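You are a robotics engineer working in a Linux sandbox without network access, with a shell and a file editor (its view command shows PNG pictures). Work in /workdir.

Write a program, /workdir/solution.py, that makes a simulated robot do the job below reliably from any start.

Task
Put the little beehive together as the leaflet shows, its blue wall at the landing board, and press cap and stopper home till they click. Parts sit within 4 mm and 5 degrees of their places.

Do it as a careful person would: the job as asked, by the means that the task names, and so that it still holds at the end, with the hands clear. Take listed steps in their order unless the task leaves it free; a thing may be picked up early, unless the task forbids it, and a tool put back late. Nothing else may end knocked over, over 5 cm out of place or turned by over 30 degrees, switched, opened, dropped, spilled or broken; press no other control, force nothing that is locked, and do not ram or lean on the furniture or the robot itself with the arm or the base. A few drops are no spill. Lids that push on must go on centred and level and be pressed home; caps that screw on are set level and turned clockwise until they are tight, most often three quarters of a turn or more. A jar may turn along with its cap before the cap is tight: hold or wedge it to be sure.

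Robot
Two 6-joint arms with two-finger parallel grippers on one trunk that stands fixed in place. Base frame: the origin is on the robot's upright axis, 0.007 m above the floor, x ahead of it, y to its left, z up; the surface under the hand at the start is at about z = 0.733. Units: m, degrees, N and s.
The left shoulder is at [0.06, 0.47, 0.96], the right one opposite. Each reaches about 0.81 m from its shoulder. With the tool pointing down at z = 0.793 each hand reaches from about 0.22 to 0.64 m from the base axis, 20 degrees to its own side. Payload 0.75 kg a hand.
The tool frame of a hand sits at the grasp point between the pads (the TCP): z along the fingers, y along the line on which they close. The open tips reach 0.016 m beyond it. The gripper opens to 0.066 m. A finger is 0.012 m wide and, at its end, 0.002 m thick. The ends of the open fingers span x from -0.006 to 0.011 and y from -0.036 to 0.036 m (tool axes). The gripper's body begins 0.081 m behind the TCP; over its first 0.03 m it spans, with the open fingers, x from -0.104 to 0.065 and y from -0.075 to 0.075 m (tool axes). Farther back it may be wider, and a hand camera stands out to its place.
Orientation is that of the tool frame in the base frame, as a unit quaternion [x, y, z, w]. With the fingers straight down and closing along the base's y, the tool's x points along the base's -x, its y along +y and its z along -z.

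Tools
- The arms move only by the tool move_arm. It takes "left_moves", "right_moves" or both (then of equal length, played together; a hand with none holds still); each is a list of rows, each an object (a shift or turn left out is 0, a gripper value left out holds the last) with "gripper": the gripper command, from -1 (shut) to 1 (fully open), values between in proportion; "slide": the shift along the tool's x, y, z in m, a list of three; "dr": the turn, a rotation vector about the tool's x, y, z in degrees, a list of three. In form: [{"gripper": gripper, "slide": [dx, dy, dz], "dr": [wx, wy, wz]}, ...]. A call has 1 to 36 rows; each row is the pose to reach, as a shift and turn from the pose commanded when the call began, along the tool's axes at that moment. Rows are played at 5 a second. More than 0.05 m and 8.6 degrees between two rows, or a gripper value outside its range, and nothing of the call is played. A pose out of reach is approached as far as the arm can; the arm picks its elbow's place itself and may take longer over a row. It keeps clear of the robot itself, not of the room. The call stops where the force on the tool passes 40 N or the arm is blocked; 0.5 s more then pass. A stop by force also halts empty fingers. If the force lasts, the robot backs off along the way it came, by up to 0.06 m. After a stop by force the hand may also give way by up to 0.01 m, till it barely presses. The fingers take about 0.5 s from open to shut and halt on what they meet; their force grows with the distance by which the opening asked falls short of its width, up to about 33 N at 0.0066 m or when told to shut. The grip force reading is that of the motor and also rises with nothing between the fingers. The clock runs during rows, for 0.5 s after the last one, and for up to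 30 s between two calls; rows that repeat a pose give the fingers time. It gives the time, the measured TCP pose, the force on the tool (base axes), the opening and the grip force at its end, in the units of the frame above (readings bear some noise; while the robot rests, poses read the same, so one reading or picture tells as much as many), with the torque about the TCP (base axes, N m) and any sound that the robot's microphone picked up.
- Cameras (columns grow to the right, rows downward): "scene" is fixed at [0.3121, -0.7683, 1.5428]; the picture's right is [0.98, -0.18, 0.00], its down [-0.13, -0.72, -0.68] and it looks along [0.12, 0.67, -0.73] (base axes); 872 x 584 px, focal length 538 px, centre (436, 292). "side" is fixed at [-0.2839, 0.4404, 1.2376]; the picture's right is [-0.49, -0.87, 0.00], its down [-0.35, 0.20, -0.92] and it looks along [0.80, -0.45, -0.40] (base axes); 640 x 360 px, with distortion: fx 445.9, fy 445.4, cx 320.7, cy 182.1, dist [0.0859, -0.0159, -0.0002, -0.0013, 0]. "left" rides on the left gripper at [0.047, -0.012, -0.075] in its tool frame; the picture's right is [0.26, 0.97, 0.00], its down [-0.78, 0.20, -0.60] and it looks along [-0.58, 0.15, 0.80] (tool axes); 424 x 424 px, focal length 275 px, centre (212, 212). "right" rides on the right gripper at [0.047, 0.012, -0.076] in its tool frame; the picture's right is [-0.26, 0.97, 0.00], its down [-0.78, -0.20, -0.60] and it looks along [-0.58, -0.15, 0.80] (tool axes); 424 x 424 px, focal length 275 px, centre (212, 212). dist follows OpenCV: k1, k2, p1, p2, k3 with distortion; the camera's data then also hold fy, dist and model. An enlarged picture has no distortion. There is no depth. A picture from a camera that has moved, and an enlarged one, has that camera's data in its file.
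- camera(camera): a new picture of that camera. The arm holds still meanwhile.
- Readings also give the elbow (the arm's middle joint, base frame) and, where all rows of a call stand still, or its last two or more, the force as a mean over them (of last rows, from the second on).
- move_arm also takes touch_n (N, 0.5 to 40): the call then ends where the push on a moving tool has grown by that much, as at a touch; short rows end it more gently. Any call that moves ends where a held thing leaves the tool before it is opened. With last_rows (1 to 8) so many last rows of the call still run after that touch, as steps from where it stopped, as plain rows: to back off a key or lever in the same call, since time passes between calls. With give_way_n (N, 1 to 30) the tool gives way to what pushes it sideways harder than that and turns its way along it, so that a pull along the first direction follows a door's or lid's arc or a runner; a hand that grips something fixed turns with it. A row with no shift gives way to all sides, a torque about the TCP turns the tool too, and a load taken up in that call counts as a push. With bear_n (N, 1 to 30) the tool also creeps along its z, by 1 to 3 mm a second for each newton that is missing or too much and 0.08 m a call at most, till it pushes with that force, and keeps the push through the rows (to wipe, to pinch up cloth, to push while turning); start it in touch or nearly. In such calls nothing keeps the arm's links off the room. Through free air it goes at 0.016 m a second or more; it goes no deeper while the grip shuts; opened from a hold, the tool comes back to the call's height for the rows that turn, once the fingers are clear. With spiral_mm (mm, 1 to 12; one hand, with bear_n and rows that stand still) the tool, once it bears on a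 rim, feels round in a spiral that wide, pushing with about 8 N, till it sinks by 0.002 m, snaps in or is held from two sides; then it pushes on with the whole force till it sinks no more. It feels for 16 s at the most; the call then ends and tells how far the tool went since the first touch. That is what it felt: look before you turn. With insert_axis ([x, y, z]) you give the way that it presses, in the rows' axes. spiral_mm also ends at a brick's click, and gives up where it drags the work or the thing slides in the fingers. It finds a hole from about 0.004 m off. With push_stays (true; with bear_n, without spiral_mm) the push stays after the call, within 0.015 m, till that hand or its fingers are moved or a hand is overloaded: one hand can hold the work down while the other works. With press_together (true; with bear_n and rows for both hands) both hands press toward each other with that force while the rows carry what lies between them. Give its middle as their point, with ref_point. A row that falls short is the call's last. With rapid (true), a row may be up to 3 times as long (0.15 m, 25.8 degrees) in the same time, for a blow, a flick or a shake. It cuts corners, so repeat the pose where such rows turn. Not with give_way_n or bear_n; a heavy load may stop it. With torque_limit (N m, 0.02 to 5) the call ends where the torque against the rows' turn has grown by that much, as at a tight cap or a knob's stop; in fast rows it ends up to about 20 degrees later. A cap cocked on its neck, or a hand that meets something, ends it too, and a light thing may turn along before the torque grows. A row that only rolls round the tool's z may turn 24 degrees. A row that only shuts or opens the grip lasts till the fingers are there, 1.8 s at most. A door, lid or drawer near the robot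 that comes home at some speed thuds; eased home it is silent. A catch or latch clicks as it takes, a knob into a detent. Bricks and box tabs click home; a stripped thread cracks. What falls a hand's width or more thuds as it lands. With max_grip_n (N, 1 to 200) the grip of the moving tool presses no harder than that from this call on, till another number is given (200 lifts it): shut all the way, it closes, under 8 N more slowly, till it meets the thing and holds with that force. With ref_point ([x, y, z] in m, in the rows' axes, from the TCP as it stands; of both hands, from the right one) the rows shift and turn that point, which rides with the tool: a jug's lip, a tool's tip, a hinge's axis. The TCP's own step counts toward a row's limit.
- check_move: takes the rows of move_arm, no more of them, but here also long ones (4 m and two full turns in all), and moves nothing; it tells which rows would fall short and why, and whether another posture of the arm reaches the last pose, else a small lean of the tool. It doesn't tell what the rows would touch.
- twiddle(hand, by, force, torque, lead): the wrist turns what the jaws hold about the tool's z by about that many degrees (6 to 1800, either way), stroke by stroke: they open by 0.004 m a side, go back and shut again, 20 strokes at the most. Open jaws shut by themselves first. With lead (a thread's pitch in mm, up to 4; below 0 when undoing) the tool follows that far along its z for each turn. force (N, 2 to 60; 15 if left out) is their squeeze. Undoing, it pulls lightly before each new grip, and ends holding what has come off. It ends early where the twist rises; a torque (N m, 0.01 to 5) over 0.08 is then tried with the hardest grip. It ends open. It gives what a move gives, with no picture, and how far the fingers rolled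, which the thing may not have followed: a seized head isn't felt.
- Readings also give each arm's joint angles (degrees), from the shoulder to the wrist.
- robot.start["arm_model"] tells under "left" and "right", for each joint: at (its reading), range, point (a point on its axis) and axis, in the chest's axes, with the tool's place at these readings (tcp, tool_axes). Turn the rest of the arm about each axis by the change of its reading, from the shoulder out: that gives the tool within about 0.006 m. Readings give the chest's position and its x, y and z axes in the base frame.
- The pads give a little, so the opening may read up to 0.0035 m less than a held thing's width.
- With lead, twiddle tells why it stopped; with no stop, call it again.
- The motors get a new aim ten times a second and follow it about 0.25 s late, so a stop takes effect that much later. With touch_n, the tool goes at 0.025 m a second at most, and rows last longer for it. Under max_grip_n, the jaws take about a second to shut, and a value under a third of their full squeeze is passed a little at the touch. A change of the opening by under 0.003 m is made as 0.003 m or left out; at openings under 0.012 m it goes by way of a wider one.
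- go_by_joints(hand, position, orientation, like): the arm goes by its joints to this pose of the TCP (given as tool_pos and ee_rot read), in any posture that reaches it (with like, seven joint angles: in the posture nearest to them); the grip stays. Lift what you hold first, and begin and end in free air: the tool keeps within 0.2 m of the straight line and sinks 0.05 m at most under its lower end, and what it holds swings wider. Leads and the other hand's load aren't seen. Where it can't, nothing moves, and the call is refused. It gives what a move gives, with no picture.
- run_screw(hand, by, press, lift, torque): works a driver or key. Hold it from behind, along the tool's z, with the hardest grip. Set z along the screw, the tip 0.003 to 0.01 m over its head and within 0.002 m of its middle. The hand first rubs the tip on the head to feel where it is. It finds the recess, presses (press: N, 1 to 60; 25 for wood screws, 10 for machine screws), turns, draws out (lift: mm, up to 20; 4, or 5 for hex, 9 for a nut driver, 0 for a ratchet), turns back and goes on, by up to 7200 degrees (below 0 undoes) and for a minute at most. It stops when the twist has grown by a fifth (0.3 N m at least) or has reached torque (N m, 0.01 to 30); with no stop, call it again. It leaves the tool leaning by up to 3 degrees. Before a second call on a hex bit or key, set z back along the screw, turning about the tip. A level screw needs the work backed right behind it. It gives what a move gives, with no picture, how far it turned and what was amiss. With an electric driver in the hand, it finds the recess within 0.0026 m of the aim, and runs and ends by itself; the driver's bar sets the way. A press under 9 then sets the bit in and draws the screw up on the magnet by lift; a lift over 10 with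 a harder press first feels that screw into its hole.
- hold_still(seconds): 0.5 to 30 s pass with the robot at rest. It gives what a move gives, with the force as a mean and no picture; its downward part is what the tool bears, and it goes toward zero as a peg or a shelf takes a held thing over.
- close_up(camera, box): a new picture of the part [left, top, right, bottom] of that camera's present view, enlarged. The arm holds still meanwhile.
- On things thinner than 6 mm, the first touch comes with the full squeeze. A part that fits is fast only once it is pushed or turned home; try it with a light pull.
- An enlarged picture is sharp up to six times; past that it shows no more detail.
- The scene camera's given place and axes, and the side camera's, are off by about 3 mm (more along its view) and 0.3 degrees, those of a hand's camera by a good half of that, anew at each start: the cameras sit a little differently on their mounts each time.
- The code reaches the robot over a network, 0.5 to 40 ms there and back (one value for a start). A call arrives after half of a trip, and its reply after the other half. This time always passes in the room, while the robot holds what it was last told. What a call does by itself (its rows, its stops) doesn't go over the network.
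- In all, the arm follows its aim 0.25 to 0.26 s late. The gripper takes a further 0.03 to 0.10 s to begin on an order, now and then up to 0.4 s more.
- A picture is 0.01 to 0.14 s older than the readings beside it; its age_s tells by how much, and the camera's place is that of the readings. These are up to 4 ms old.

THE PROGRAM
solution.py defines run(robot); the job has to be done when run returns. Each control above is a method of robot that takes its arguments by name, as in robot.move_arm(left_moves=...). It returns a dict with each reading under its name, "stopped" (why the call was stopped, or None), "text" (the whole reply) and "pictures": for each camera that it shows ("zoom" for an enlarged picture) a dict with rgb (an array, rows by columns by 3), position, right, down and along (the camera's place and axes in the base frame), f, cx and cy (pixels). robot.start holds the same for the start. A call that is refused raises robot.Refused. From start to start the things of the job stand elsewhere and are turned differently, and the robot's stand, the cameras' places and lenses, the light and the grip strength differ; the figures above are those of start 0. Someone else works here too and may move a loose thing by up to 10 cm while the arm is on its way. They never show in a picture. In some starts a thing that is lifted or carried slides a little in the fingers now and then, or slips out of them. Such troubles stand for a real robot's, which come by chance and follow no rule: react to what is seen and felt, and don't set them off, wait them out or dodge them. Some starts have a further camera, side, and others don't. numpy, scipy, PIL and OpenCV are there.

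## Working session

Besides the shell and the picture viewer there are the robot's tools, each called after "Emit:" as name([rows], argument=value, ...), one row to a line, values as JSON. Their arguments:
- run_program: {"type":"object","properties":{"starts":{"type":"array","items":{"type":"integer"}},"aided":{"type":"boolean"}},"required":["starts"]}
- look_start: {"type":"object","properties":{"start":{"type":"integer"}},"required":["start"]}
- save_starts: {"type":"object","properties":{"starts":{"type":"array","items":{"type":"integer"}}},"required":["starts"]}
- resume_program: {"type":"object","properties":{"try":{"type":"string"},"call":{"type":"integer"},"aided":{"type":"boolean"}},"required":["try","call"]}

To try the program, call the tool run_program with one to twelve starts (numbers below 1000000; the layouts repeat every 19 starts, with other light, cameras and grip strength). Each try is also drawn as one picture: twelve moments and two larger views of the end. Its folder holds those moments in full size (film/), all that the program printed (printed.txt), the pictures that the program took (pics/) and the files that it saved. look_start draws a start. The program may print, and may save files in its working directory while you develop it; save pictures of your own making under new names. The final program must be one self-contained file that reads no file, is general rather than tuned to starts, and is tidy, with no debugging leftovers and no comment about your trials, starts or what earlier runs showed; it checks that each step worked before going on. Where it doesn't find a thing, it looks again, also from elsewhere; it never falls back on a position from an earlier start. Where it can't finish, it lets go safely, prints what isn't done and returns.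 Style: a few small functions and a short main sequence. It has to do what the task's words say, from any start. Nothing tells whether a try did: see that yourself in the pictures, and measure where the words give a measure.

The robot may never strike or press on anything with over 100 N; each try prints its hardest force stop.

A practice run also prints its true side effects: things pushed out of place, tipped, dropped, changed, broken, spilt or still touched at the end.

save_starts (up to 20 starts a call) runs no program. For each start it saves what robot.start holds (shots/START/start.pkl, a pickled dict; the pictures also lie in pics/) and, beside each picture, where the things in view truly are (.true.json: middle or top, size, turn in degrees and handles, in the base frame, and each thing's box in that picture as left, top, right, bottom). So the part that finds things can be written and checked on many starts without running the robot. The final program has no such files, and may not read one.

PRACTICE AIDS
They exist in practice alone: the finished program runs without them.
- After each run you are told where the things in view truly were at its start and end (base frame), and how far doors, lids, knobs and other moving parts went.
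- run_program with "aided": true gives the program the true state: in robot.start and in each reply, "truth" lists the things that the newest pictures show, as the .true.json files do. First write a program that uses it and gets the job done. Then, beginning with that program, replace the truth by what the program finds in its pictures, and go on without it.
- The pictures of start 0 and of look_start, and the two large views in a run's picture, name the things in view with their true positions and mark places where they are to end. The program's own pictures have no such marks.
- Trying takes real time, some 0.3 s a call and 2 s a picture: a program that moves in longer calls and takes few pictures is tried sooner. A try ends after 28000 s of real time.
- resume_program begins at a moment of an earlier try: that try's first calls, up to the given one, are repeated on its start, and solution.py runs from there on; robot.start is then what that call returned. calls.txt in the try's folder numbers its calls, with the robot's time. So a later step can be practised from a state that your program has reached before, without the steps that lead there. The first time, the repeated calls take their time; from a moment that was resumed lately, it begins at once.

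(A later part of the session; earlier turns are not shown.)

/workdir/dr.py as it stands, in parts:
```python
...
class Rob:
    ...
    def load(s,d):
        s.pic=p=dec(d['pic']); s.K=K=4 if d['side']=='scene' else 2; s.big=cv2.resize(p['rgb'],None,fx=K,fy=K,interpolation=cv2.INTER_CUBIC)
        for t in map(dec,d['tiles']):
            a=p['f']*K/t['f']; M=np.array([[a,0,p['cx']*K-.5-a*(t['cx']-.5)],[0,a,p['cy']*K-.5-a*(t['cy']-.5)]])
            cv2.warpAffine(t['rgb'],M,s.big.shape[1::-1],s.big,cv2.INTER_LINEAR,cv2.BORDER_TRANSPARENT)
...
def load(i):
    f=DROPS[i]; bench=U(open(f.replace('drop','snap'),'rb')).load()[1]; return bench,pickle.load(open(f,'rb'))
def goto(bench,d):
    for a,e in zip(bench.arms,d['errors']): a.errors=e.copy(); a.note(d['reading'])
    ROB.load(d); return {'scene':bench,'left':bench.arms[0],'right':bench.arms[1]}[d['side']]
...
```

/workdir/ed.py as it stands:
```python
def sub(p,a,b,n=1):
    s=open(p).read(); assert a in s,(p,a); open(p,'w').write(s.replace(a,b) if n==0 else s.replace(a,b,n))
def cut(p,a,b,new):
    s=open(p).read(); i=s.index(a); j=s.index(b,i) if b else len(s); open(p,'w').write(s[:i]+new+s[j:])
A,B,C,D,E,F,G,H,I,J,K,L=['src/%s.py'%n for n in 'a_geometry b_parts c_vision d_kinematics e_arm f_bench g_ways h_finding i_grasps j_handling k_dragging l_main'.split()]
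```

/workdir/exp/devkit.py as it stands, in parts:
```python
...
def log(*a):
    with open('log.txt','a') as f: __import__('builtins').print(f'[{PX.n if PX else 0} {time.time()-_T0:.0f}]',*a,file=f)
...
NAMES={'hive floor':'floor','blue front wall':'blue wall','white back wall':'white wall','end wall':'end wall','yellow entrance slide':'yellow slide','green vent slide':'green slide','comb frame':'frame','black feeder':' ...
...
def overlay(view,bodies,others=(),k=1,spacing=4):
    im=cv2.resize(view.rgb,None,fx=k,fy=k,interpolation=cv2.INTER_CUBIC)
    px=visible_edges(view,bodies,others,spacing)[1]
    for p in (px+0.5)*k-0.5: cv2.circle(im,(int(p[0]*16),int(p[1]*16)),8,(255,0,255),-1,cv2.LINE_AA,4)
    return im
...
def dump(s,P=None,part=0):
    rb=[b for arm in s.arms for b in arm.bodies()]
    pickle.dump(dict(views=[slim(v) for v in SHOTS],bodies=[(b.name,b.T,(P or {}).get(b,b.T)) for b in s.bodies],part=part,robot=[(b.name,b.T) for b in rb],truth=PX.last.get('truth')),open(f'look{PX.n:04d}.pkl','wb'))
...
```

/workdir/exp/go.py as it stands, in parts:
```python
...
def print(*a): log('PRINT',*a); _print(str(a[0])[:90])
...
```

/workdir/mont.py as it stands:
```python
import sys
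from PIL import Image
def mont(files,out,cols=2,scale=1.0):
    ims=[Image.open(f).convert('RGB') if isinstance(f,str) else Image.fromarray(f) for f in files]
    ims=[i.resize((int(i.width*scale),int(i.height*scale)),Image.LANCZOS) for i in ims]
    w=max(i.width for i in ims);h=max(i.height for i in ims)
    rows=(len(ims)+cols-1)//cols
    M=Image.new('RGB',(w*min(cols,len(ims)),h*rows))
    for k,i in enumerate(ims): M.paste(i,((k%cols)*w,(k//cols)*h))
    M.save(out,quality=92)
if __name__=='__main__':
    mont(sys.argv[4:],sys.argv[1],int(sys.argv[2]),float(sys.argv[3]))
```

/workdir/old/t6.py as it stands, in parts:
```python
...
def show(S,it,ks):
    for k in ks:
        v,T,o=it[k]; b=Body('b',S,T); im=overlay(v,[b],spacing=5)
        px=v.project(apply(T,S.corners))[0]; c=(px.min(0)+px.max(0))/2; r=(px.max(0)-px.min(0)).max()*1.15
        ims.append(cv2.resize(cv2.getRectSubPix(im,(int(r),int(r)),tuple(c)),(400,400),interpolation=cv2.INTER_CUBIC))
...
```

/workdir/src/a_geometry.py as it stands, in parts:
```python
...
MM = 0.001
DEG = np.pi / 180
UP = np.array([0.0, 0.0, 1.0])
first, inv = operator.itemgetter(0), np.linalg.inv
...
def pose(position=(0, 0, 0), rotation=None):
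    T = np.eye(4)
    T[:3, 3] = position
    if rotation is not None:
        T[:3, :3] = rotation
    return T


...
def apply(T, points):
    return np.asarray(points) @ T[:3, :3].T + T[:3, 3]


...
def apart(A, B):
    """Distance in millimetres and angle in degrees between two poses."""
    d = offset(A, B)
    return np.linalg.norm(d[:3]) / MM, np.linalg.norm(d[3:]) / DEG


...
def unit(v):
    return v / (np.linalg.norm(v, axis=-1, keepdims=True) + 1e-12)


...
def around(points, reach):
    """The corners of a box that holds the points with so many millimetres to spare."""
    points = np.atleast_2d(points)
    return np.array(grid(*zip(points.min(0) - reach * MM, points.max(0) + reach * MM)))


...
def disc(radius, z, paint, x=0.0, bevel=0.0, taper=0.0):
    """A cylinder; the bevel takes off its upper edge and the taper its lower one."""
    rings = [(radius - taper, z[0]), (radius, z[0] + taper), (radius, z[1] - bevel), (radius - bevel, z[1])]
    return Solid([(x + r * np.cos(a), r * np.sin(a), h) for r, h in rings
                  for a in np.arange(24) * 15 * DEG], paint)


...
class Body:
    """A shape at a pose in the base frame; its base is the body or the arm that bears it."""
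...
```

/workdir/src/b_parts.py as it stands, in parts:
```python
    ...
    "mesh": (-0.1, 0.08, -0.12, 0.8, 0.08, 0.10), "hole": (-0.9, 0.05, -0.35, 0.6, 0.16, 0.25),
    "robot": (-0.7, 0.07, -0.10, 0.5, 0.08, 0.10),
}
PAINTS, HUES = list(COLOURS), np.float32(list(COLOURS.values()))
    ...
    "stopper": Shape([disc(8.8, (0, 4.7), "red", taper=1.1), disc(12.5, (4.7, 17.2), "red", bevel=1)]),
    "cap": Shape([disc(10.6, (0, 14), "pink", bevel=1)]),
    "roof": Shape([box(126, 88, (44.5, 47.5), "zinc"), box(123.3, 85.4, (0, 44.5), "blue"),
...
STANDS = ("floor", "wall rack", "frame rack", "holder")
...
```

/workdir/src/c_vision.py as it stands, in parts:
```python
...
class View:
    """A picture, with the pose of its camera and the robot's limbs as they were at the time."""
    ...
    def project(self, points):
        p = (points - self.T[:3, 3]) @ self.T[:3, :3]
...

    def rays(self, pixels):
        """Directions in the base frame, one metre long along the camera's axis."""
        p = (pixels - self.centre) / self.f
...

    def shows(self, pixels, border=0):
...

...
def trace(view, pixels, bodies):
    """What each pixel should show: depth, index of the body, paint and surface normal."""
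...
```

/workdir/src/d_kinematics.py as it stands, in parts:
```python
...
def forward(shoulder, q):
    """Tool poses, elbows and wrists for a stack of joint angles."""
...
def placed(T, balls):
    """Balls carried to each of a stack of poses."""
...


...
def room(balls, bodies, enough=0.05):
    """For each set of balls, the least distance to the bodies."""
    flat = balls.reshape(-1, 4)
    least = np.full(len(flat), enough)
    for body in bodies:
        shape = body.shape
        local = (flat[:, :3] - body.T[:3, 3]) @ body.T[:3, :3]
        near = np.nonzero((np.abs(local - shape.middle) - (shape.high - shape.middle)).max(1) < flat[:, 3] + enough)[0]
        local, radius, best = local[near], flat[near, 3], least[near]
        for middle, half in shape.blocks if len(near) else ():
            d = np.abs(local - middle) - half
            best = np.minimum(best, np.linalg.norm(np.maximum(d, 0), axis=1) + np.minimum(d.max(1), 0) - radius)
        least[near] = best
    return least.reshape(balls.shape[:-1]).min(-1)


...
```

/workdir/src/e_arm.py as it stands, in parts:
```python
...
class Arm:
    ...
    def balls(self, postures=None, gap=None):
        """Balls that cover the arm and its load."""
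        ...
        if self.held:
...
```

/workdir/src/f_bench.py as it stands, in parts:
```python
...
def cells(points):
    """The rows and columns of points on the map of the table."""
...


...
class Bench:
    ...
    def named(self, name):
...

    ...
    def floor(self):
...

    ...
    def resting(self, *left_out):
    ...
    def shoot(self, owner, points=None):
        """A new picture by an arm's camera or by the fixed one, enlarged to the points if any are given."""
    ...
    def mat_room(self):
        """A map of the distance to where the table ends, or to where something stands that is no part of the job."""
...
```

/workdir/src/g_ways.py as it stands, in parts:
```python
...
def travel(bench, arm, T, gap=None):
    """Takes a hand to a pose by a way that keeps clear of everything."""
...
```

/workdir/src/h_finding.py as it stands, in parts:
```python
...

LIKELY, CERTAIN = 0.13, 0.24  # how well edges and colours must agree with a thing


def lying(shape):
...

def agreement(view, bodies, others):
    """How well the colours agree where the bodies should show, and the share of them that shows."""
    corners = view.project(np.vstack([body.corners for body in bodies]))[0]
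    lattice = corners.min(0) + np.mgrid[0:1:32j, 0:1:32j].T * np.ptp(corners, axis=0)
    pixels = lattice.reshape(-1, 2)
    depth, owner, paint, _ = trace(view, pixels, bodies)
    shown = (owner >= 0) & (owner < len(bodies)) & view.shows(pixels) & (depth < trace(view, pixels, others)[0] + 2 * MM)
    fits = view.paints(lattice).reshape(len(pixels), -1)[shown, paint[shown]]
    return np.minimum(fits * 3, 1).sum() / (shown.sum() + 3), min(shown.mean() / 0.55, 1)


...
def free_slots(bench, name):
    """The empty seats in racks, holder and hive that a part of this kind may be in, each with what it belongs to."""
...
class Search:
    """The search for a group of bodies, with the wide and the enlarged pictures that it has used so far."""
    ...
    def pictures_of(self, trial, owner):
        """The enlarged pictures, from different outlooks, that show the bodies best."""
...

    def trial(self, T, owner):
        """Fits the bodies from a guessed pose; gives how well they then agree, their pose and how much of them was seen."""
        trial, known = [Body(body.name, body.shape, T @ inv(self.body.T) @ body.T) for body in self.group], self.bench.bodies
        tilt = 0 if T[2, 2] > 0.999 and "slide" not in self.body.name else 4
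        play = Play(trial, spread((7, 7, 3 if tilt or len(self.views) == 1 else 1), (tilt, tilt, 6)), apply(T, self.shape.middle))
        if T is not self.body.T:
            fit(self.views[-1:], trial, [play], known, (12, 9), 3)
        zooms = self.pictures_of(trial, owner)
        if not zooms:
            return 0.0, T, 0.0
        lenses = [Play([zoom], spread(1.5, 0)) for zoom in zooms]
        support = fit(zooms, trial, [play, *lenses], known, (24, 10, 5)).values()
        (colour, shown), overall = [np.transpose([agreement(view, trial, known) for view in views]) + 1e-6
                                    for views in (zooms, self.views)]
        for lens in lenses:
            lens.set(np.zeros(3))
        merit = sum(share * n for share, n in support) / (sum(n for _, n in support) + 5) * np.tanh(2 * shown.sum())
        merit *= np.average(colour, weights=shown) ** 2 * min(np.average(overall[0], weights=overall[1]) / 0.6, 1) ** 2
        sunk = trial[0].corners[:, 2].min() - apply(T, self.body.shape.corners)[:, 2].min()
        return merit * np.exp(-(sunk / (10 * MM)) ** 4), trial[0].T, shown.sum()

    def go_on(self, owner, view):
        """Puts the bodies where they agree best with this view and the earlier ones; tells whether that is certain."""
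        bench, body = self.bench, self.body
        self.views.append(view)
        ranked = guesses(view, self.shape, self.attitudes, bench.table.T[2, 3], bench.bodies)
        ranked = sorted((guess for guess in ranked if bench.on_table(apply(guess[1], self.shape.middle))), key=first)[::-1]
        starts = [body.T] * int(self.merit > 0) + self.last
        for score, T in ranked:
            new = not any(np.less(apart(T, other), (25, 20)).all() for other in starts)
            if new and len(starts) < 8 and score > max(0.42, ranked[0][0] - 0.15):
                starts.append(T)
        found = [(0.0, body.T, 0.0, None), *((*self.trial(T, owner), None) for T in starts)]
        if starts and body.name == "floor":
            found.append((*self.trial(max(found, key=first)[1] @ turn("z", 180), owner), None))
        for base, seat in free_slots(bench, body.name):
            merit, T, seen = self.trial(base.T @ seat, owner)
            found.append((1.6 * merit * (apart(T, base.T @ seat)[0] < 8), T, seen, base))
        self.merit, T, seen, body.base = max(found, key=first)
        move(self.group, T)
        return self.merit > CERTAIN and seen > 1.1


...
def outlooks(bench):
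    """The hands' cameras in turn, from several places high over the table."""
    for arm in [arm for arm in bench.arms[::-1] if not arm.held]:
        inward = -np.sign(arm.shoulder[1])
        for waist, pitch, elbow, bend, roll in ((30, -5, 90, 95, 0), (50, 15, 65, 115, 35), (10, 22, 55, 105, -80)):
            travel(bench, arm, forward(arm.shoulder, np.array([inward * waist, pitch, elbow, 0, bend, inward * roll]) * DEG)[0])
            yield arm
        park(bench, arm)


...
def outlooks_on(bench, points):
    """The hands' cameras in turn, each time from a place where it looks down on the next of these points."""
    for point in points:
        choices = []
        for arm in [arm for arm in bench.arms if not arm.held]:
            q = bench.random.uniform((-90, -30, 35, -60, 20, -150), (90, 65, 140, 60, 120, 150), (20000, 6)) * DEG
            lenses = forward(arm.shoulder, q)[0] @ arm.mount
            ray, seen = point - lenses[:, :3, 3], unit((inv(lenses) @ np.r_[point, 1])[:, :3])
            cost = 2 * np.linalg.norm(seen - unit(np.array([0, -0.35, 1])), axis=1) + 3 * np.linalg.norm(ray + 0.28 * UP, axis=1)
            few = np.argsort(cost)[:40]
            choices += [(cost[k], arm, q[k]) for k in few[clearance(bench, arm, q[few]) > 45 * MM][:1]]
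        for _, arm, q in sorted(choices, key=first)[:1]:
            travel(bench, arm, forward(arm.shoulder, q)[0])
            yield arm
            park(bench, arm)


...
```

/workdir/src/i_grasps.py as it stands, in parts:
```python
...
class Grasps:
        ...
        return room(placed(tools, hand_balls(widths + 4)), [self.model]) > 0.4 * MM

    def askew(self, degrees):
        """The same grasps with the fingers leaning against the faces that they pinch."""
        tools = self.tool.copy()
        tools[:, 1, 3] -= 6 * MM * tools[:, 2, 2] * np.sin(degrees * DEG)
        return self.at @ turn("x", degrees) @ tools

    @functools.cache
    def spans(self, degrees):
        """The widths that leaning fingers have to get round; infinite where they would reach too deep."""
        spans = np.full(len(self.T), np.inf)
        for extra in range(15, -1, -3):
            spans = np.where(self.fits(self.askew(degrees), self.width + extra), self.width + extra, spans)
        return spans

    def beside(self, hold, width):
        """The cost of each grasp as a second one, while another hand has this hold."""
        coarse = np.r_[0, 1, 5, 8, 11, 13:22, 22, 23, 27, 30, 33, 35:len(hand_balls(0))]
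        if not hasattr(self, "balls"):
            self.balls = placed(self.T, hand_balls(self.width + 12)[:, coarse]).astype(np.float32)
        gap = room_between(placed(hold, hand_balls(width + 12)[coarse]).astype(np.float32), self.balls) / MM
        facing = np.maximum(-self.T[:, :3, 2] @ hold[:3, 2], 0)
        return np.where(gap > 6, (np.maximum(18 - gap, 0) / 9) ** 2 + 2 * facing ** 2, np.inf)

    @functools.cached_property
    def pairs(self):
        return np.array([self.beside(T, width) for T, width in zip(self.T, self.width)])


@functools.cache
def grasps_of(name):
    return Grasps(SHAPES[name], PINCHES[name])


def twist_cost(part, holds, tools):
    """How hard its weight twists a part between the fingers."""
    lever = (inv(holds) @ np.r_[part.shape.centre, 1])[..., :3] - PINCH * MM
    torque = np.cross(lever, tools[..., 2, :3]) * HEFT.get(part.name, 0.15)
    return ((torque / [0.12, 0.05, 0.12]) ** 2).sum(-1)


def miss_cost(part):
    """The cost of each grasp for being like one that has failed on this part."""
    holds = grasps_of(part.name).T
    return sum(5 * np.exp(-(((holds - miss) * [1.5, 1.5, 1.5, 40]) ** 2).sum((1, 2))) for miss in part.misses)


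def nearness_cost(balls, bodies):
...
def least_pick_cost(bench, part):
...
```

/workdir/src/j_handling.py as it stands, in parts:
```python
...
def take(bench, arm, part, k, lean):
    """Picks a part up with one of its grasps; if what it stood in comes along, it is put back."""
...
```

View /workdir/v/a.jpg

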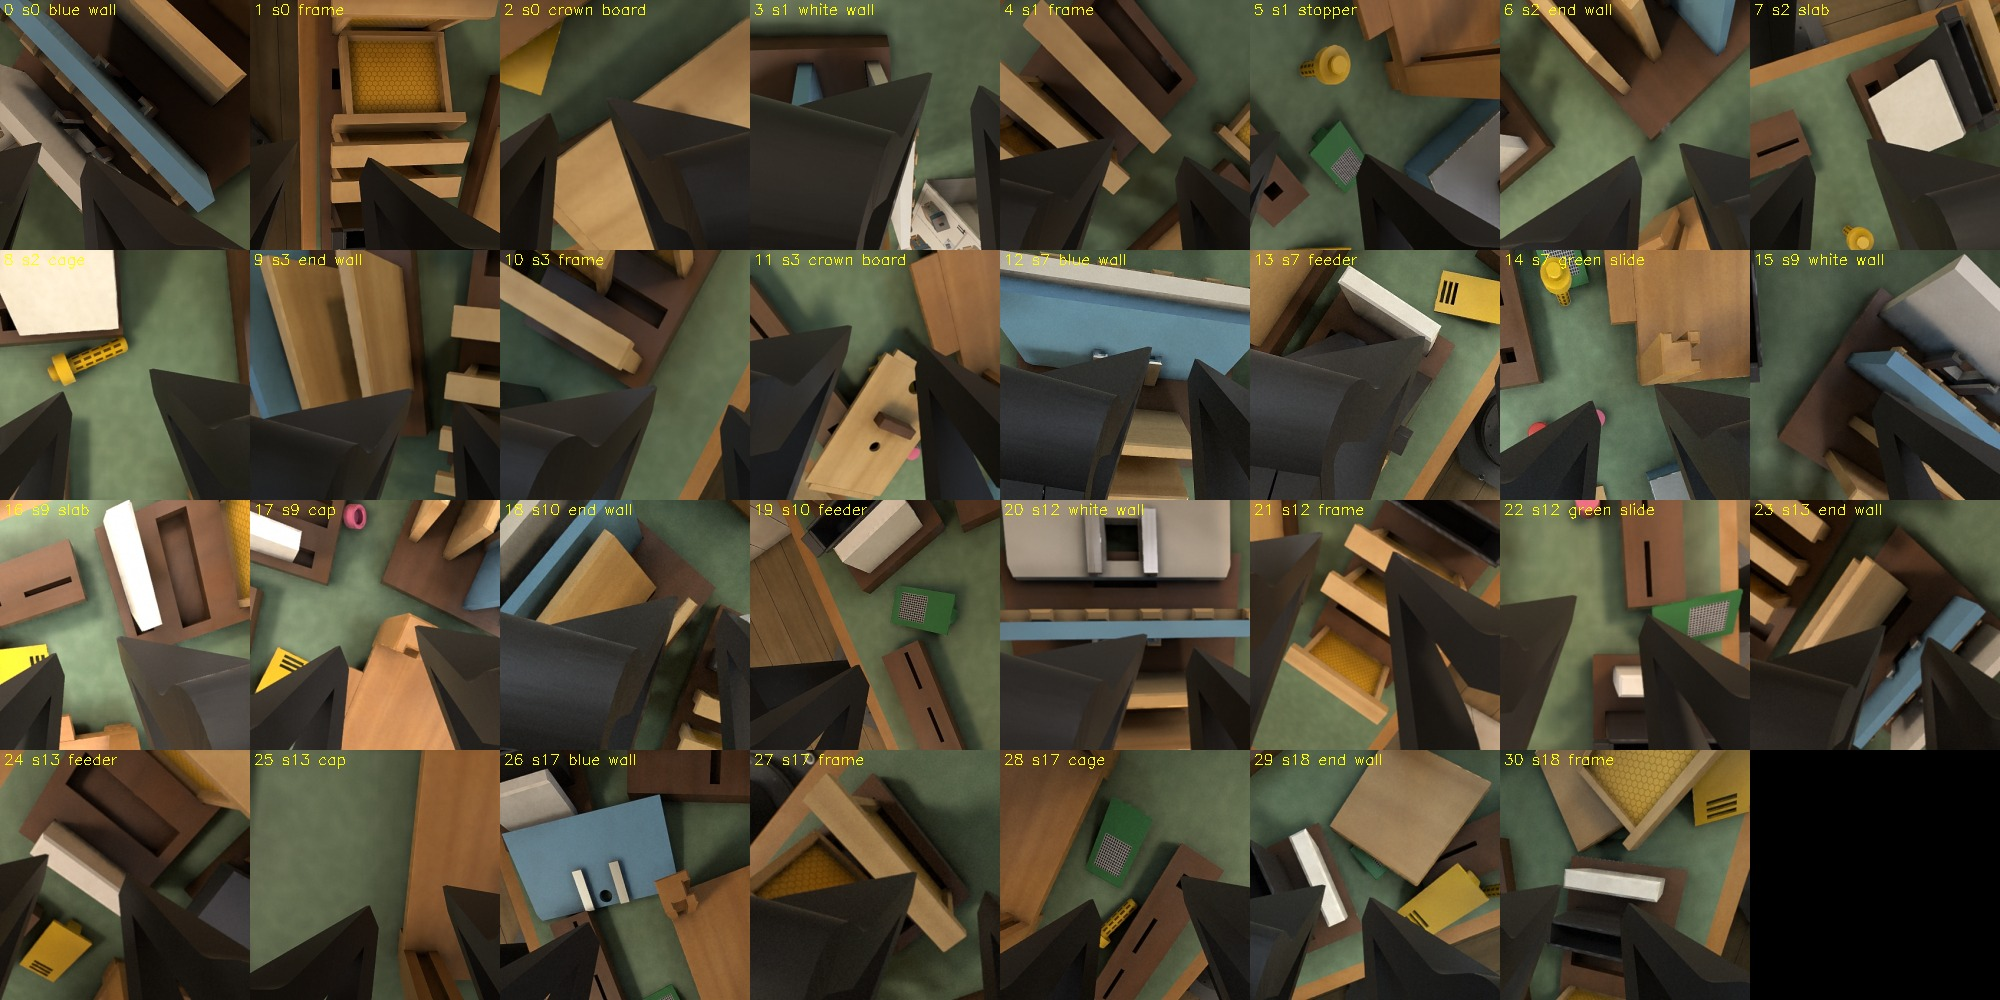

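```bash
cd /workdir && cat > /tmp/e.py <<'E'
from ed import *
sub(H,'''def agreement(view, bodies, others):''','''@functools.cache
def skin(shape):
    """Points spread over the outside of a shape, with their outward directions scaled by area, and their paints."""
    rows = []
    for R in QUARTER_TURNS[np.unique(QUARTER_TURNS[:, :, 2].round(), axis=0, return_index=True)[1]]:
        half = np.abs((shape.high - shape.middle) @ R[:, :2])
        pixels = np.array(list(itertools.product(*(np.linspace(-h, h, 2 * int(9 * h / shape.radius) + 3)[1::2] for h in half))))
        view = View(dict(zip(("right", "down", "along"), R.T), position=shape.middle - 5 * R[:, 2], rgb=np.eye(3)[None], f=5, cx=0.5, cy=0.5))
        depth, owner, paint, _ = trace(view, pixels, [Body("model", shape, np.eye(4))])
        outward = np.tile(-R[:, 2] * half.prod() / len(pixels), (len(pixels), 1))
        rows.append(np.c_[view.T[:3, 3] + view.rays(pixels) * depth[:, None], outward, paint][owner == 0])
    points, outward, paint = np.split(np.float32(np.vstack(rows)), (3, 6), 1)
    return points, 4 * outward / np.abs(outward).sum(), np.int32(paint[:, 0])


def paint_gains(bench, view):
    """For every third pixel, the depth of what is known there and how much better each paint would explain it."""
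    pixels = np.mgrid[:view.size[0]:3, :view.size[1]:3].T
    paints = np.log(view.paints(pixels) + 0.06).reshape(-1, len(PAINTS))
    depth, owner, paint, _ = trace(view, pixels.reshape(-1, 2), [bench.table, *bench.bodies])
    strange = (owner <= 0) & (bench.mat_room()[cells(view.T[:3, 3] + view.rays(pixels.reshape(-1, 2)) * depth[:, None])] < 0)
    known = paints[np.arange(len(paint)), paint]
    gains = paints - np.where(strange, 0.25 * known, known)[:, None]
    return np.float32(depth).reshape(pixels.shape[:2]), gains.reshape(*pixels.shape[:2], -1)


def tumbled(bench, views, body, count=5):
    """Poses in any attitude, resting on something, at which a fallen part best explains the colours in the views."""
    (points, outward, paint), shape, random = skin(body.shape), body.shape, bench.random
    maps = [paint_gains(bench, view) for view in views]

    def score(poses):
        at, total = placed(poses, np.pad(points, ((0, 0), (0, 1)))), 0
        faces = outward @ np.swapaxes(poses[:, :3, :3], 1, 2)
        for view, (depths, gains) in zip(views, maps):
            pixels, depth = view.project(at[..., :3])
            column, row = np.moveaxis(np.int32(np.clip(pixels + 1, 0, view.size - 1) / 3), -1, 0)
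            area = np.maximum(np.einsum("ijk,ijk->ij", view.T[:3, 3] - at[..., :3], faces), 0) / np.maximum(depth, 0.05)
            total += (area * view.shows(pixels) * (depth < depths[row, column] + 4 * MM) * gains[row, column, paint]).sum(1)
        gap = room(at, [bench.table, *bench.resting()]) / MM
        return total / len(views) - 0.06 * np.maximum(-gap - 1, 0) - 0.02 * np.maximum(gap - 4, 0)

    def climb(poses, reach, tries):
        """The best of some random steps from each pose."""
        old = np.repeat(poses, tries, 0)
        steps = random.normal(size=(len(old), 6)) * reach * (np.arange(len(old)) % tries / tries)[:, None]
        new = posed(old[:, :3] @ np.r_[shape.middle, 1] + steps[:, :3] * shape.radius / 2,
                    Rotation.from_rotvec(steps[:, 3:]).as_matrix() @ old[:, :3, :3])
        scores = score(new).reshape(-1, tries)
        return new[np.arange(len(poses)) * tries + scores.argmax(1)][np.argsort(-scores.max(1))]

    def posed(middles, rotations):
        poses = np.tile(np.eye(4, dtype=np.float32), (len(middles), 1, 1))
        poses[:, :3, :3], poses[:, :3, 3] = rotations, middles - rotations @ shape.middle
        return poses

    places = random.uniform((0.15, -0.9, 0), (0.9, 0.9, 0.17), (300000, 3)) + bench.table.T[:3, 3]
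    hints = -2 * np.linalg.norm((places - body.middle)[:, :2], axis=1)
    for view, (depths, gains) in zip(views, maps):
        pixels, depth = view.project(places)
        column, row = np.int32(np.clip(pixels + 1, 0, view.size - 1) / 3).T
        hints += view.shows(pixels) * (depth < depths[row, column]) * gains[..., np.unique(paint[paint > 0])].max(2)[row, column]
    poses = posed(np.repeat(places[np.argsort(-hints)[:250]], 6, 0), Rotation.random(1500, random).as_matrix())
    for reach, kept in zip(np.geomspace(0.7, 0.08, 16), np.geomspace(500, 40, 16)):
        poses = climb(poses, reach, 3000 // len(poses))[:int(kept)]
    found = []
    for T in np.float64(poses):
        corners = apply(T, around(shape.corners, 0))
        if all(np.linalg.norm(corners[:, None] - other, axis=2).min(1).max() > 0.25 * shape.radius for _, other in found):
            found.append((T, corners))
    return [T for T, _ in found[:count]]


def agreement(view, bodies, others):''')
sub(H,'''how well edges and colours must agree with a thing
''','''how well edges and colours must agree with a thing
QUARTER_TURNS = Rotation.create_group("O").as_matrix()
''')
E
PYTHONPATH=$PYTHONPATH:/workdir python3 /tmp/e.py; cat > t17.py <<'E'
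"""tumbled() on the drop data"""
from dr import *
def truth_of(bench,D,name):
    TT=[t for d in D for t in d['truth'] or []]; fl=[t for t in TT if t['name']=='hive floor'][0]; g=bench.floor.middle-fl['centre']
    c=[(np.array(t['centre'])+g,t['tilt']) for t in TT if NAMES[t['name']]==name]
    return max(c,key=lambda x:min([np.linalg.norm(x[0]-b.middle) for b in bench.named(name)],default=0)) if c else (np.zeros(3),0)
tilt=lambda T:np.arccos(np.clip(T[2,2],-1,1))/DEG
if __name__=='__main__':
  for i in map(int,sys.argv[1:]):
    bench,D=load(i); b=bench.lost[-1][0]; V=[bench.shoot(goto(bench,d)) for d in D]; c,tl=truth_of(bench,D,b.name)
    t=time.time(); P=tumbled(bench,V,b)
    print(i,b.name,'%.1fs'%(time.time()-t),'tilt',tl,[(int(np.linalg.norm(apply(T,b.shape.middle)-c)/MM),int(tilt(T))) for T in P])
E
(python3 t17.py $(seq 0 15) > /tmp/o1 2>&1 & python3 t17.py $(seq 16 30) > /tmp/o2 2>&1; wait; cat /tmp/o1 /tmp/o2)
```

```text
Still running in the background as job /tmp/bash_jobs.1000/e055a8d05dc9 (pid 27981).
```

```bash
cat /tmp/o1 /tmp/o2; top -bn1 | head -15
```

```text
top - 03:47:18 up  6:08,  0 users,  load average: 3.81, 3.51, 3.44
Tasks: 84 total, 3 running, 81 sleep, 0 d-sleep, 0 stopped, 0 zombie
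%Cpu(s): 97.6 us,  2.4 sy,  0.0 ni,  0.0 id,  0.0 wa,  0.0 hi,  0.0 si,  0.0 st 
MiB Mem :   3984.7 total,   2808.4 free,    745.9 used,    661.4 buff/cache     
MiB Swap:      0.0 total,      0.0 free,      0.0 used.   3238.9 avail Mem 

  PID USER      PR  NI    VIRT    RES    SHR S  %CPU  %MEM     TIME+ COMMAND
27988 agent     20   0  706688 260320  52560 R 102.4   6.4   9:44.22 python3.13
27991 agent     20   0  716240 268412  52432 R  97.5   6.6   9:35.99 python3.13
 9902 root      20   0       0      0      0 I   4.9   0.0   0:04.28 kdamond.0
    1 root      10 -10   66856  14896  10192 S   0.0   0.4   1:43.00 process_a+
    2 root      20   0       0      0      0 S   0.0   0.0   0:00.00 kthreadd
    3 root      20   0       0      0      0 S   0.0   0.0   0:00.00 pool_work+
    4 root       0 -20       0      0      0 I   0.0   0.0   0:00.00 kworker/R+
    5 root       0 -20       0      0      0 I   0.0   0.0   0:00.00 kworker/R+
```

```bash
kill -- -$(cat /tmp/bash_jobs.1000/e055a8d05dc9/pid); cd /workdir; cat p5 | head -5; export OMP_NUM_THREADS=1 OPENBLAS_NUM_THREADS=1; timeout 100 python3 -m cProfile -s tottime t17.py 1 2>&1 | head -22 | cut -c1-150
```

```text
./par t5.py | sed 's/ z[0-9]* lean/ l/; s/ try 0 [0-9]*//; s/merit //' | grep -v "wall rack.*[0-9] *$" -c >/dev/null; cat /tmp/a.txt /tmp/b.txt | grep -v "^    wall rack.* try [0-9]* [0-9]* *$" | sed 's/ z[0-9]* lean/ l/; s/ try 0 [0-9]*//; s/merit //'
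1 frame 16.0s tilt 60 [(2, 64), (7, 63), (10, 69), (4, 90), (18, 90)]
         835318 function calls (820114 primitive calls) in 16.867 seconds

   Ordered by: internal time

   ncalls  tottime  percall  cumtime  percall filename:lineno(function)
     7616    8.048    0.001    8.048    0.001 {method 'reduce' of 'numpy.ufunc' objects}
       16    4.947    0.309   12.654    0.791 d_kinematics.py:108(room)
       85    1.011    0.012    1.011    0.012 c_vision.py:25(project)
       16    0.919    0.057   15.647    0.978 h_finding.py:105(score)
       80    0.217    0.003    0.217    0.003 {built-in method numpy._core._multiarray_umath.c_einsum}
      125    0.196    0.002    0.196    0.002 _methods.py:98(_clip)
       85    0.177    0.002    0.636    0.007 c_vision.py:34(shows)
     5355    0.159    0.000    1.015    0.000 _linalg.py:2623(norm)
       16    0.070    0.004    0.070    0.004 d_kinematics.py:94(placed)
       11    0.067    0.006    0.088    0.008 c_vision.py:49(trace)
    65/62    0.056    0.001    0.060    0.001 {built-in method _imp.create_dynamic}
       10    0.045    0.004    0.045    0.004 {imdecode}
        5    0.040    0.008    0.081    0.016 c_vision.py:40(paints)
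        1    0.038    0.038   16.038   16.038 h_finding.py:100(tumbled)
       65    0.037    0.001    0.037    0.001 {built-in method builtins.compile}
     4677    0.037    0.000    0.051    0.000 _index_tricks_impl.py:344(__getitem__)
```

```bash
cd /workdir && cat > /tmp/e.py <<'E'
from ed import *
cut(D,"    flat = balls.reshape(-1, 4)\n","    return least.reshape","""    flat = balls.reshape(-1, 4).T.copy()
    least = np.full(flat.shape[1], enough)
    for body in bodies:
        shape = body.shape
        local = body.T[:3, :3].T @ (flat[:3] - body.middle[:, None])
        near = np.nonzero((np.abs(local) - (shape.high - shape.middle)[:, None]).max(0) < flat[3] + enough)[0]
        local, radius, best = local.take(near, 1), flat[3, near], least[near]
        for middle, half in shape.blocks if len(near) else ():
            d = np.abs(local - (middle - shape.middle)[:, None]) - half[:, None]
            best = np.minimum(best, np.sqrt((np.maximum(d, 0) ** 2).sum(0)) + np.minimum(d.max(0), 0) - radius)
        least[near] = best
""")
sub(H,"2 * int(9 * h / shape.radius) + 3","2 * int(7.5 * h / shape.radius) + 3")
E
PYTHONPATH=$PYTHONPATH:/workdir python3 /tmp/e.py; cat par; export OMP_NUM_THREADS=1 OPENBLAS_NUM_THREADS=1; timeout 100 python3 -m cProfile -s tottime t17.py 1 2>&1 | head -14 | cut -c1-150
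```

```text
#!/bin/bash
# par script.py : all 19 layouts on two cpus
export OMP_NUM_THREADS=1 OPENBLAS_NUM_THREADS=1
python3 $1 0 1 2 3 4 5 6 7 8 9 > /tmp/a.txt 2>&1 & python3 $1 10 11 12 13 14 15 16 17 18 > /tmp/b.txt 2>&1; wait; cat /tmp/a.txt /tmp/b.txt
1 frame 2.6s tilt 60 [(12, 78), (8, 69), (18, 83), (11, 97), (6, 65)]
         833555 function calls (818356 primitive calls) in 3.351 seconds

   Ordered by: internal time

   ncalls  tottime  percall  cumtime  percall filename:lineno(function)
       16    0.654    0.041    0.819    0.051 d_kinematics.py:108(room)
       16    0.449    0.028    2.218    0.139 h_finding.py:105(score)
       85    0.438    0.005    0.438    0.005 c_vision.py:25(project)
     7503    0.414    0.000    0.414    0.000 {method 'reduce' of 'numpy.ufunc' objects}
       80    0.107    0.001    0.107    0.001 {built-in method numpy._core._multiarray_umath.c_einsum}
      125    0.097    0.001    0.097    0.001 _methods.py:98(_clip)
       85    0.093    0.001    0.330    0.004 c_vision.py:34(shows)
       11    0.064    0.006    0.085    0.008 c_vision.py:49(trace)
```

```bash
cd /workdir && cat > /tmp/e.py <<'E'
from ed import *
sub(H,"2 * int(7.5 * h / shape.radius) + 3","2 * int(9 * h / shape.radius) + 3")
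sub(H,"""    def trial(self, T, owner):""","""    def trial(self, T, owner, tilt=0):""")
sub(H,"""        tilt = 0 if T[2, 2] > 0.999 and "slide" not in self.body.name else 4
""","""        tilt = tilt or 4 * (T[2, 2] < 0.999 or "slide" in self.body.name)
""")
sub(H,"if T is not self.body.T:","if T is not self.body.T and tilt < 5:")
sub(H,"""        for base, seat in free_slots(bench, body.name):
""","""        if self.last and body.name not in STANDS and len(self.views) > 1:
            found += [(*self.trial(T, owner, 7), None) for T in tumbled(bench, self.views[-5:], body)]
            found += [(*self.trial(T, owner, 5), None) for T in max(found, key=first)[1] @ lookalikes(body.shape)]
        for base, seat in free_slots(bench, body.name):
""")
sub(H,'''def agreement(view, bodies, others):''','''def lookalikes(shape):
    """The quarter and half turns after which a shape fills about the same space."""
    size = shape.high - shape.low
    pivot = pose(np.where(size > size.min(), shape.middle, shape.centre))
    return np.array([pivot @ pose(rotation=R) @ inv(pivot) for R in QUARTER_TURNS if np.allclose(np.abs(R) @ size, size, 0.3)])


def agreement(view, bodies, others):''')
sub(H,"travel(bench, arm, forward(arm.shoulder, q)[0])\n            yield arm","travel(bench, arm, forward(arm.shoulder, q)[0], 66)\n            yield arm")
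sub(H,"inward * roll]) * DEG)[0])","inward * roll]) * DEG)[0], 66)")
sub(B,'''"robot": (-0.7''','''"bore": (-0.6, 0.62, 0.10, 0.5, 0.20, 0.10), "robot": (-0.7''')
sub(B,'''disc(10.6, (0, 14), "pink", bevel=1)]''','''disc(10.6, (0, 14), "pink", bevel=1), disc(6.6, (-0.02, 1), "bore")]''')
E
PYTHONPATH=$PYTHONPATH:/workdir python3 /tmp/e.py; cat > t18.py <<'E'
"""whole search on the drop data"""
from t17 import *
prev=[]
for i in map(int,sys.argv[1:]):
    bench,D=load(i); b=bench.lost[-1][0]; bench.bodies+=[p for f,p in prev if f==DROPS[i].split('/')[-2]]; c,tl=truth_of(bench,D,b.name); t=time.time(); S=Search(bench,[b],True); M=[]
    for d in D:
        o=goto(bench,d); done=S.go_on(o,bench.shoot(o)); M.append(int(100*S.merit))
        if done: break
    print(i,b.name,'%.0fs'%(time.time()-t),M,done,'slot' if b.base else '','err',int(np.linalg.norm(b.middle-c)/MM),'tilt',int(tilt(b.T)),tl,'pick %.1f'%least_pick_cost(bench,b),flush=True)
    if S.merit>LIKELY: prev.append((DROPS[i].split('/')[-2],b))
    pickle.dump((b.T,b.base and b.base.name,S.merit),open(f'v/drop{i}.pkl','wb'))
    Z=S.pictures_of([b],o); im=overlay(Z[-1],[b],bench.bodies) if Z else np.zeros((9,9,3),np.uint8); h,w=im.shape[:2]
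    im=cv2.resize(im[:,(w-h)//2:(w+h)//2],(250,250),interpolation=cv2.INTER_AREA); cv2.putText(im,'%d %s'%(i,b.name),(3,14),0,.5,(255,255,0),1); Image.fromarray(im).save('v/d%02d.png'%i)
E
cat > par2 <<'E'
#!/bin/bash
export OMP_NUM_THREADS=1 OPENBLAS_NUM_THREADS=1
timeout 550 python3 $1 $(seq 0 14) > /tmp/a.txt 2>&1 & timeout 550 python3 $1 $(seq 15 30) > /tmp/b.txt 2>&1; wait; cat /tmp/a.txt /tmp/b.txt
E
chmod +x par2; ./par2 t18.py
```

```text
0 blue wall 7s [50, 53] True slot err 2 tilt 0 0 pick 0.1
1 frame 31s [5, 15, 18, 19, 19] False  err 2 tilt 59 60 pick inf
2 crown board 5s [34, 44] True  err 18 tilt 179 0 pick inf
3 white wall 20s [11, 17, 18, 24] True  err 33 tilt 177 9 pick 3.7
4 frame 14s [1, 40, 43] True  err 2 tilt 87 89 pick inf
5 stopper 26s [14, 14, 15, 16, 16] False  err 1067 tilt 12 0 pick inf
6 end wall 7s [25, 35] True slot err 1 tilt 0 0 pick 1.7
7 slab 7s [11, 51] True  err 1 tilt 136 42 pick inf
8 cage 5s [37, 43] True  err 1 tilt 82 83 pick 3.4
9 end wall 7s [5, 41] True  err 1 tilt 170 10 pick inf
10 frame 8s [5, 28] True  err 4 tilt 66 67 pick 0.0
11 crown board 4s [46, 49] True  err 16 tilt 169 11 pick inf
12 blue wall 8s [3, 33] True  err 1 tilt 31 32 pick 5.1
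13 feeder 21s [19, 53, 45, 49] True  err 2 tilt 36 37 pick 3.9
14 green slide 6s [41, 41] True  err 1 tilt 77 77 pick 0.1
15 white wall 7s [23, 24] True  err 377 tilt 85 9 pick inf
16 slab 7s [49, 49] True  err 2 tilt 165 14 pick 0.2
17 cap 6s [20, 38] True  err 887 tilt 133 0 pick inf
18 end wall 30s [9, 15, 22, 23, 23] False  err 313 tilt 7 23 pick 0.0
19 feeder 29s [11, 11, 4, 21, 20] False  err 87 tilt 0 28 pick inf
20 white wall 7s [3, 36] True  err 1 tilt 99 100 pick inf
21 frame 29s [2, 2, 5, 13, 12] False  err 867 tilt 165 82 pick 3.9
22 green slide 10s [1, 31, 29] True  err 1 tilt 86 86 pick inf
23 end wall 14s [0, 25, 40] True  err 1 tilt 158 22 pick 2.8
24 feeder 16s [34, 39, 38] True  err 3 tilt 88 90 pick inf
25 cap 35s [20, 22, 22, 18, 18] False  err 871 tilt 96 0 pick inf
26 blue wall 7s [33, 45] True  err 2 tilt 72 72 pick inf
27 frame 27s [2, 11, 10, 22, 22] False  err 3 tilt 24 25 pick inf
28 cage 5s [32, 36] True  err 6 tilt 82 83 pick inf
29 end wall 6s [33, 45] True  err 2 tilt 89 90 pick inf
30 frame 27s [0, 36, 41, 41, 41] True  err 0 tilt 84 86 pick inf
```

```bash
cd /workdir && cat > /tmp/e.py <<'E'
from ed import *
cut(H,'def paint_gains','def lookalikes','''def centred(shape, middles, rotations):
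    """Poses that put a shape's middle at these points."""
    poses = np.tile(np.eye(4), (len(middles), 1, 1))
    poses[:, :3, :3], poses[:, :3, 3] = rotations, middles - rotations @ shape.middle
    return poses


class Tumble:
    """What the colours in some views tell about a part that may have come to rest in any attitude."""

    def __init__(self, bench, views, body):
        self.bench, self.body, self.maps = bench, body, []
        for view in views:
            pixels = np.mgrid[:view.size[0]:3, :view.size[1]:3].T
            paints, flat = np.log(view.paints(pixels) + 0.06).reshape(-1, len(PAINTS)), pixels.reshape(-1, 2)
            depth, owner, paint, _ = trace(view, flat, [bench.table, *bench.bodies])
            known = paints[np.arange(len(paint)), paint]
            known[(owner <= 0) & (bench.mat_room()[cells(view.T[:3, 3] + view.rays(flat) * depth[:, None])] < 0)] /= 8
            self.maps.append((view, depth, paints - known[:, None]))

    def sightings(self, points):
        """For each view: whether nothing known hides the points, their pixels, and by how much each paint suits a pixel better."""
        for view, depths, gains in self.maps:
            pixels, depth = view.project(points)
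            index = np.int32(np.clip(pixels + 1, 0, view.size - 1) / 3) @ [1, (view.size[0] + 2) // 3]
            yield view, view.shows(pixels) & (depth < depths[index] + 4 * MM), index, gains

    def score(self, poses):
        """How much the part explains in each pose, less what it sinks into things or hangs in the air."""
        points, outward, paint = skin(self.body.shape)
        balls, faces = placed(poses, np.pad(points, ((0, 0), (0, 1)))), outward @ np.swapaxes(poses[:, :3, :3], 1, 2)
        gap, total = room(balls, [self.bench.table, *self.bench.resting()]) / MM, 0
        for view, seen, index, gains in self.sightings(balls[..., :3]):
            area = np.maximum(faces @ unit(view.T[:3, 3] - balls[:, 0, :3])[..., None], 0)[..., 0]
            total += (area * seen * gains[index, paint]).sum(1) / len(self.maps)
        return total - 0.06 * np.maximum(-gap - 2, 0) - 0.02 * np.maximum(gap - 4, 0)

    def guesses(self, count=5):
        """The best poses that random steps lead to from where the part's colours show."""
        shape, random = self.body.shape, self.bench.random
        places = random.uniform((0.15, -0.9, 0), (0.9, 0.9, 0.17), (300000, 3)) + self.bench.table.T[:3, 3]
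        hints = sum(seen * gains[:, np.setdiff1d(skin(shape)[2], 0)].max(1)[index] for _, seen, index, gains in self.sightings(places))
        places = places[np.argsort(3 * np.linalg.norm((places - self.body.middle)[:, :2], axis=1) - hints)[:300]]
        places = np.vstack([places, places * UP + (self.body.middle + random.normal(0, 0.02, places.shape)) * [1, 1, 0]])
        poses = centred(shape, np.repeat(places, 3, 0), Rotation.random(1800, random).as_matrix())
        for reach, kept in zip(np.geomspace(0.7, 0.08, 16), np.geomspace(500, 40, 16)):
            tries = 3600 // len(poses)
            old = np.repeat(poses, tries, 0)
            steps = random.normal(size=(len(old), 6)) * reach * (np.arange(len(old)) % tries / tries)[:, None]
            new = centred(shape, old[:, :3] @ np.r_[shape.middle, 1] + steps[:, :3] * shape.radius / 2,
                          Rotation.from_rotvec(steps[:, 3:]).as_matrix() @ old[:, :3, :3])
            scores = self.score(new).reshape(-1, tries)
            poses = new[np.arange(len(poses)) * tries + scores.argmax(1)][np.argsort(-scores.max(1))[:int(kept)]]
        found = []
        for T, corners in zip(poses, placed(poses, np.pad(around(shape.corners, 0), ((0, 0), (0, 1))))):
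            if all(np.linalg.norm(corners[:, None] - other, axis=2).min(1).max() > 0.25 * shape.radius for _, other in found):
                found.append((T, corners))
        return [T for T, _ in found[:count]]


''')
cut(H,"        if self.last and body.name not in STANDS","        self.merit, T, seen","""        for base, seat in free_slots(bench, body.name):
            merit, T, seen = self.trial(base.T @ seat, owner)
            found.append((1.6 * merit * (apart(T, base.T @ seat)[0] < 8), T, seen, base))
        if self.last and body.name not in STANDS and len(self.views) > 1:
            found = self.with_tumbles(found, owner)
""")
sub(H,"""    def go_on(self, owner, view):""","""    def with_tumbles(self, found, owner):
        \"\"\"Adds trials in any attitude, and weighs all trials by how much of the views they explain.\"\"\"
        tumble = Tumble(self.bench, self.views[-5:], Body(self.body.name, self.body.shape, self.last[0]))

        def weighed(trials):
            scores = tumble.score(np.array([T for _, T, *_ in trials]))
            self.dbg = [(m, s, T) for (m, T, *_), s in zip(trials, scores)]
            weights = np.exp(1.5 * (scores - scores.max()) / max(scores.max(), 0.2)) * np.clip(scores.max() / 0.15, 0.01, 1)
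            return [(merit * weight * (1 + 0.05 * T[:3, 2] @ self.last[0][:3, 2]), T, *rest)
                    for (merit, T, *rest), weight in zip(trials, weights)]

        found = found + [(*self.trial(T, owner, 7), None) for T in tumble.guesses()]
        best = max(weighed(found), key=first)[1]
        return weighed(found + [(*self.trial(T, owner, 5), None) for T in best @ lookalikes(self.body.shape)])

    def go_on(self, owner, view):""")
sub('t18.py',"M.append(int(100*S.merit))","M.append(int(100*S.merit)); sc=[s for m,s,T in getattr(S,'dbg',[]) if np.allclose(T,b.T)]; M[-1]='%d/%d'%(M[-1],100*sc[0]) if sc else str(M[-1])")
sub('t18.py',"M,done","*M,done")
E
PYTHONPATH=$PYTHONPATH:/workdir python3 /tmp/e.py; ./par2 t18.py | sed 's/ pick.*//'; python3 mont.py v/a.jpg 8 1 v/d??.png
```

```text
0 blue wall 7s 50 24/46 True slot err 2 tilt 0 0
1 frame 27s 5 23/167 18/222 19/240 20/216 False  err 1 tilt 59 60
2 crown board 4s 34 43/260 True  err 1 tilt 0 0
3 white wall 30s 11 6/37 14/163 12/121 11/96 False  err 482 tilt 58 9
4 frame 15s 1 39/278 39/280 True  err 2 tilt 87 89
5 stopper 38s 14 13/156 12/99 10/74 12/97 False  err 1070 tilt 85 0
6 end wall 33s 25 16/24 12/7 11/21 9/25 False  err 16 tilt 174 0
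7 slab 8s 11 49/209 True  err 2 tilt 136 42
8 cage 5s 37 43/241 True  err 0 tilt 82 83
9 end wall 15s 5 13/82 26/65 True  err 1 tilt 170 10
10 frame 9s 5 25/66 True  err 1 tilt 66 67
11 crown board 4s 46 47/366 True  err 16 tilt 169 11
12 blue wall 7s 3 30/239 True  err 1 tilt 31 32
13 feeder 21s 19 45/232 43/170 50/196 True  err 2 tilt 36 37
14 green slide 6s 41 41/290 True  err 1 tilt 77 77
15 white wall 25s 23 16/79 16/92 14/79 13/42 False  err 1 tilt 8 9
16 slab 6s 49 40/137 True  err 2 tilt 165 14
17 cap 14s 20 23/272 36/255 True  err 889 tilt 48 0
18 end wall 37s 9 13/176 15/157 16/143 15/105 False  err 2 tilt 22 23
19 feeder 40s 11 6/42 5/42 4/12 2/-6 False  err 88 tilt 168 28
20 white wall 9s 3 34/301 True  err 1 tilt 99 100
21 frame 30s 2 2/42 4/14 2/14 3/1 False  err 767 tilt 34 82
22 green slide 10s 1 32/261 30/250 True  err 1 tilt 87 86
23 end wall 29s 0 19/33 16/30 20/20 22/17 False  err 2 tilt 157 22
24 feeder 16s 34 29/106 35/121 True  err 2 tilt 88 90
25 cap 34s 20 20/170 20/114 17/122 17/138 False  err 871 tilt 97 0
26 blue wall 7s 33 42/320 True  err 2 tilt 72 72
27 frame 29s 2 11/113 22/90 22/60 18/80 False  err 3 tilt 24 25
28 cage 5s 32 35/241 True  err 6 tilt 82 83
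29 end wall 7s 33 43/275 True  err 2 tilt 90 90
30 frame 28s 0 36/200 39/184 36/138 40/147 True  err 0 tilt 84 86
```

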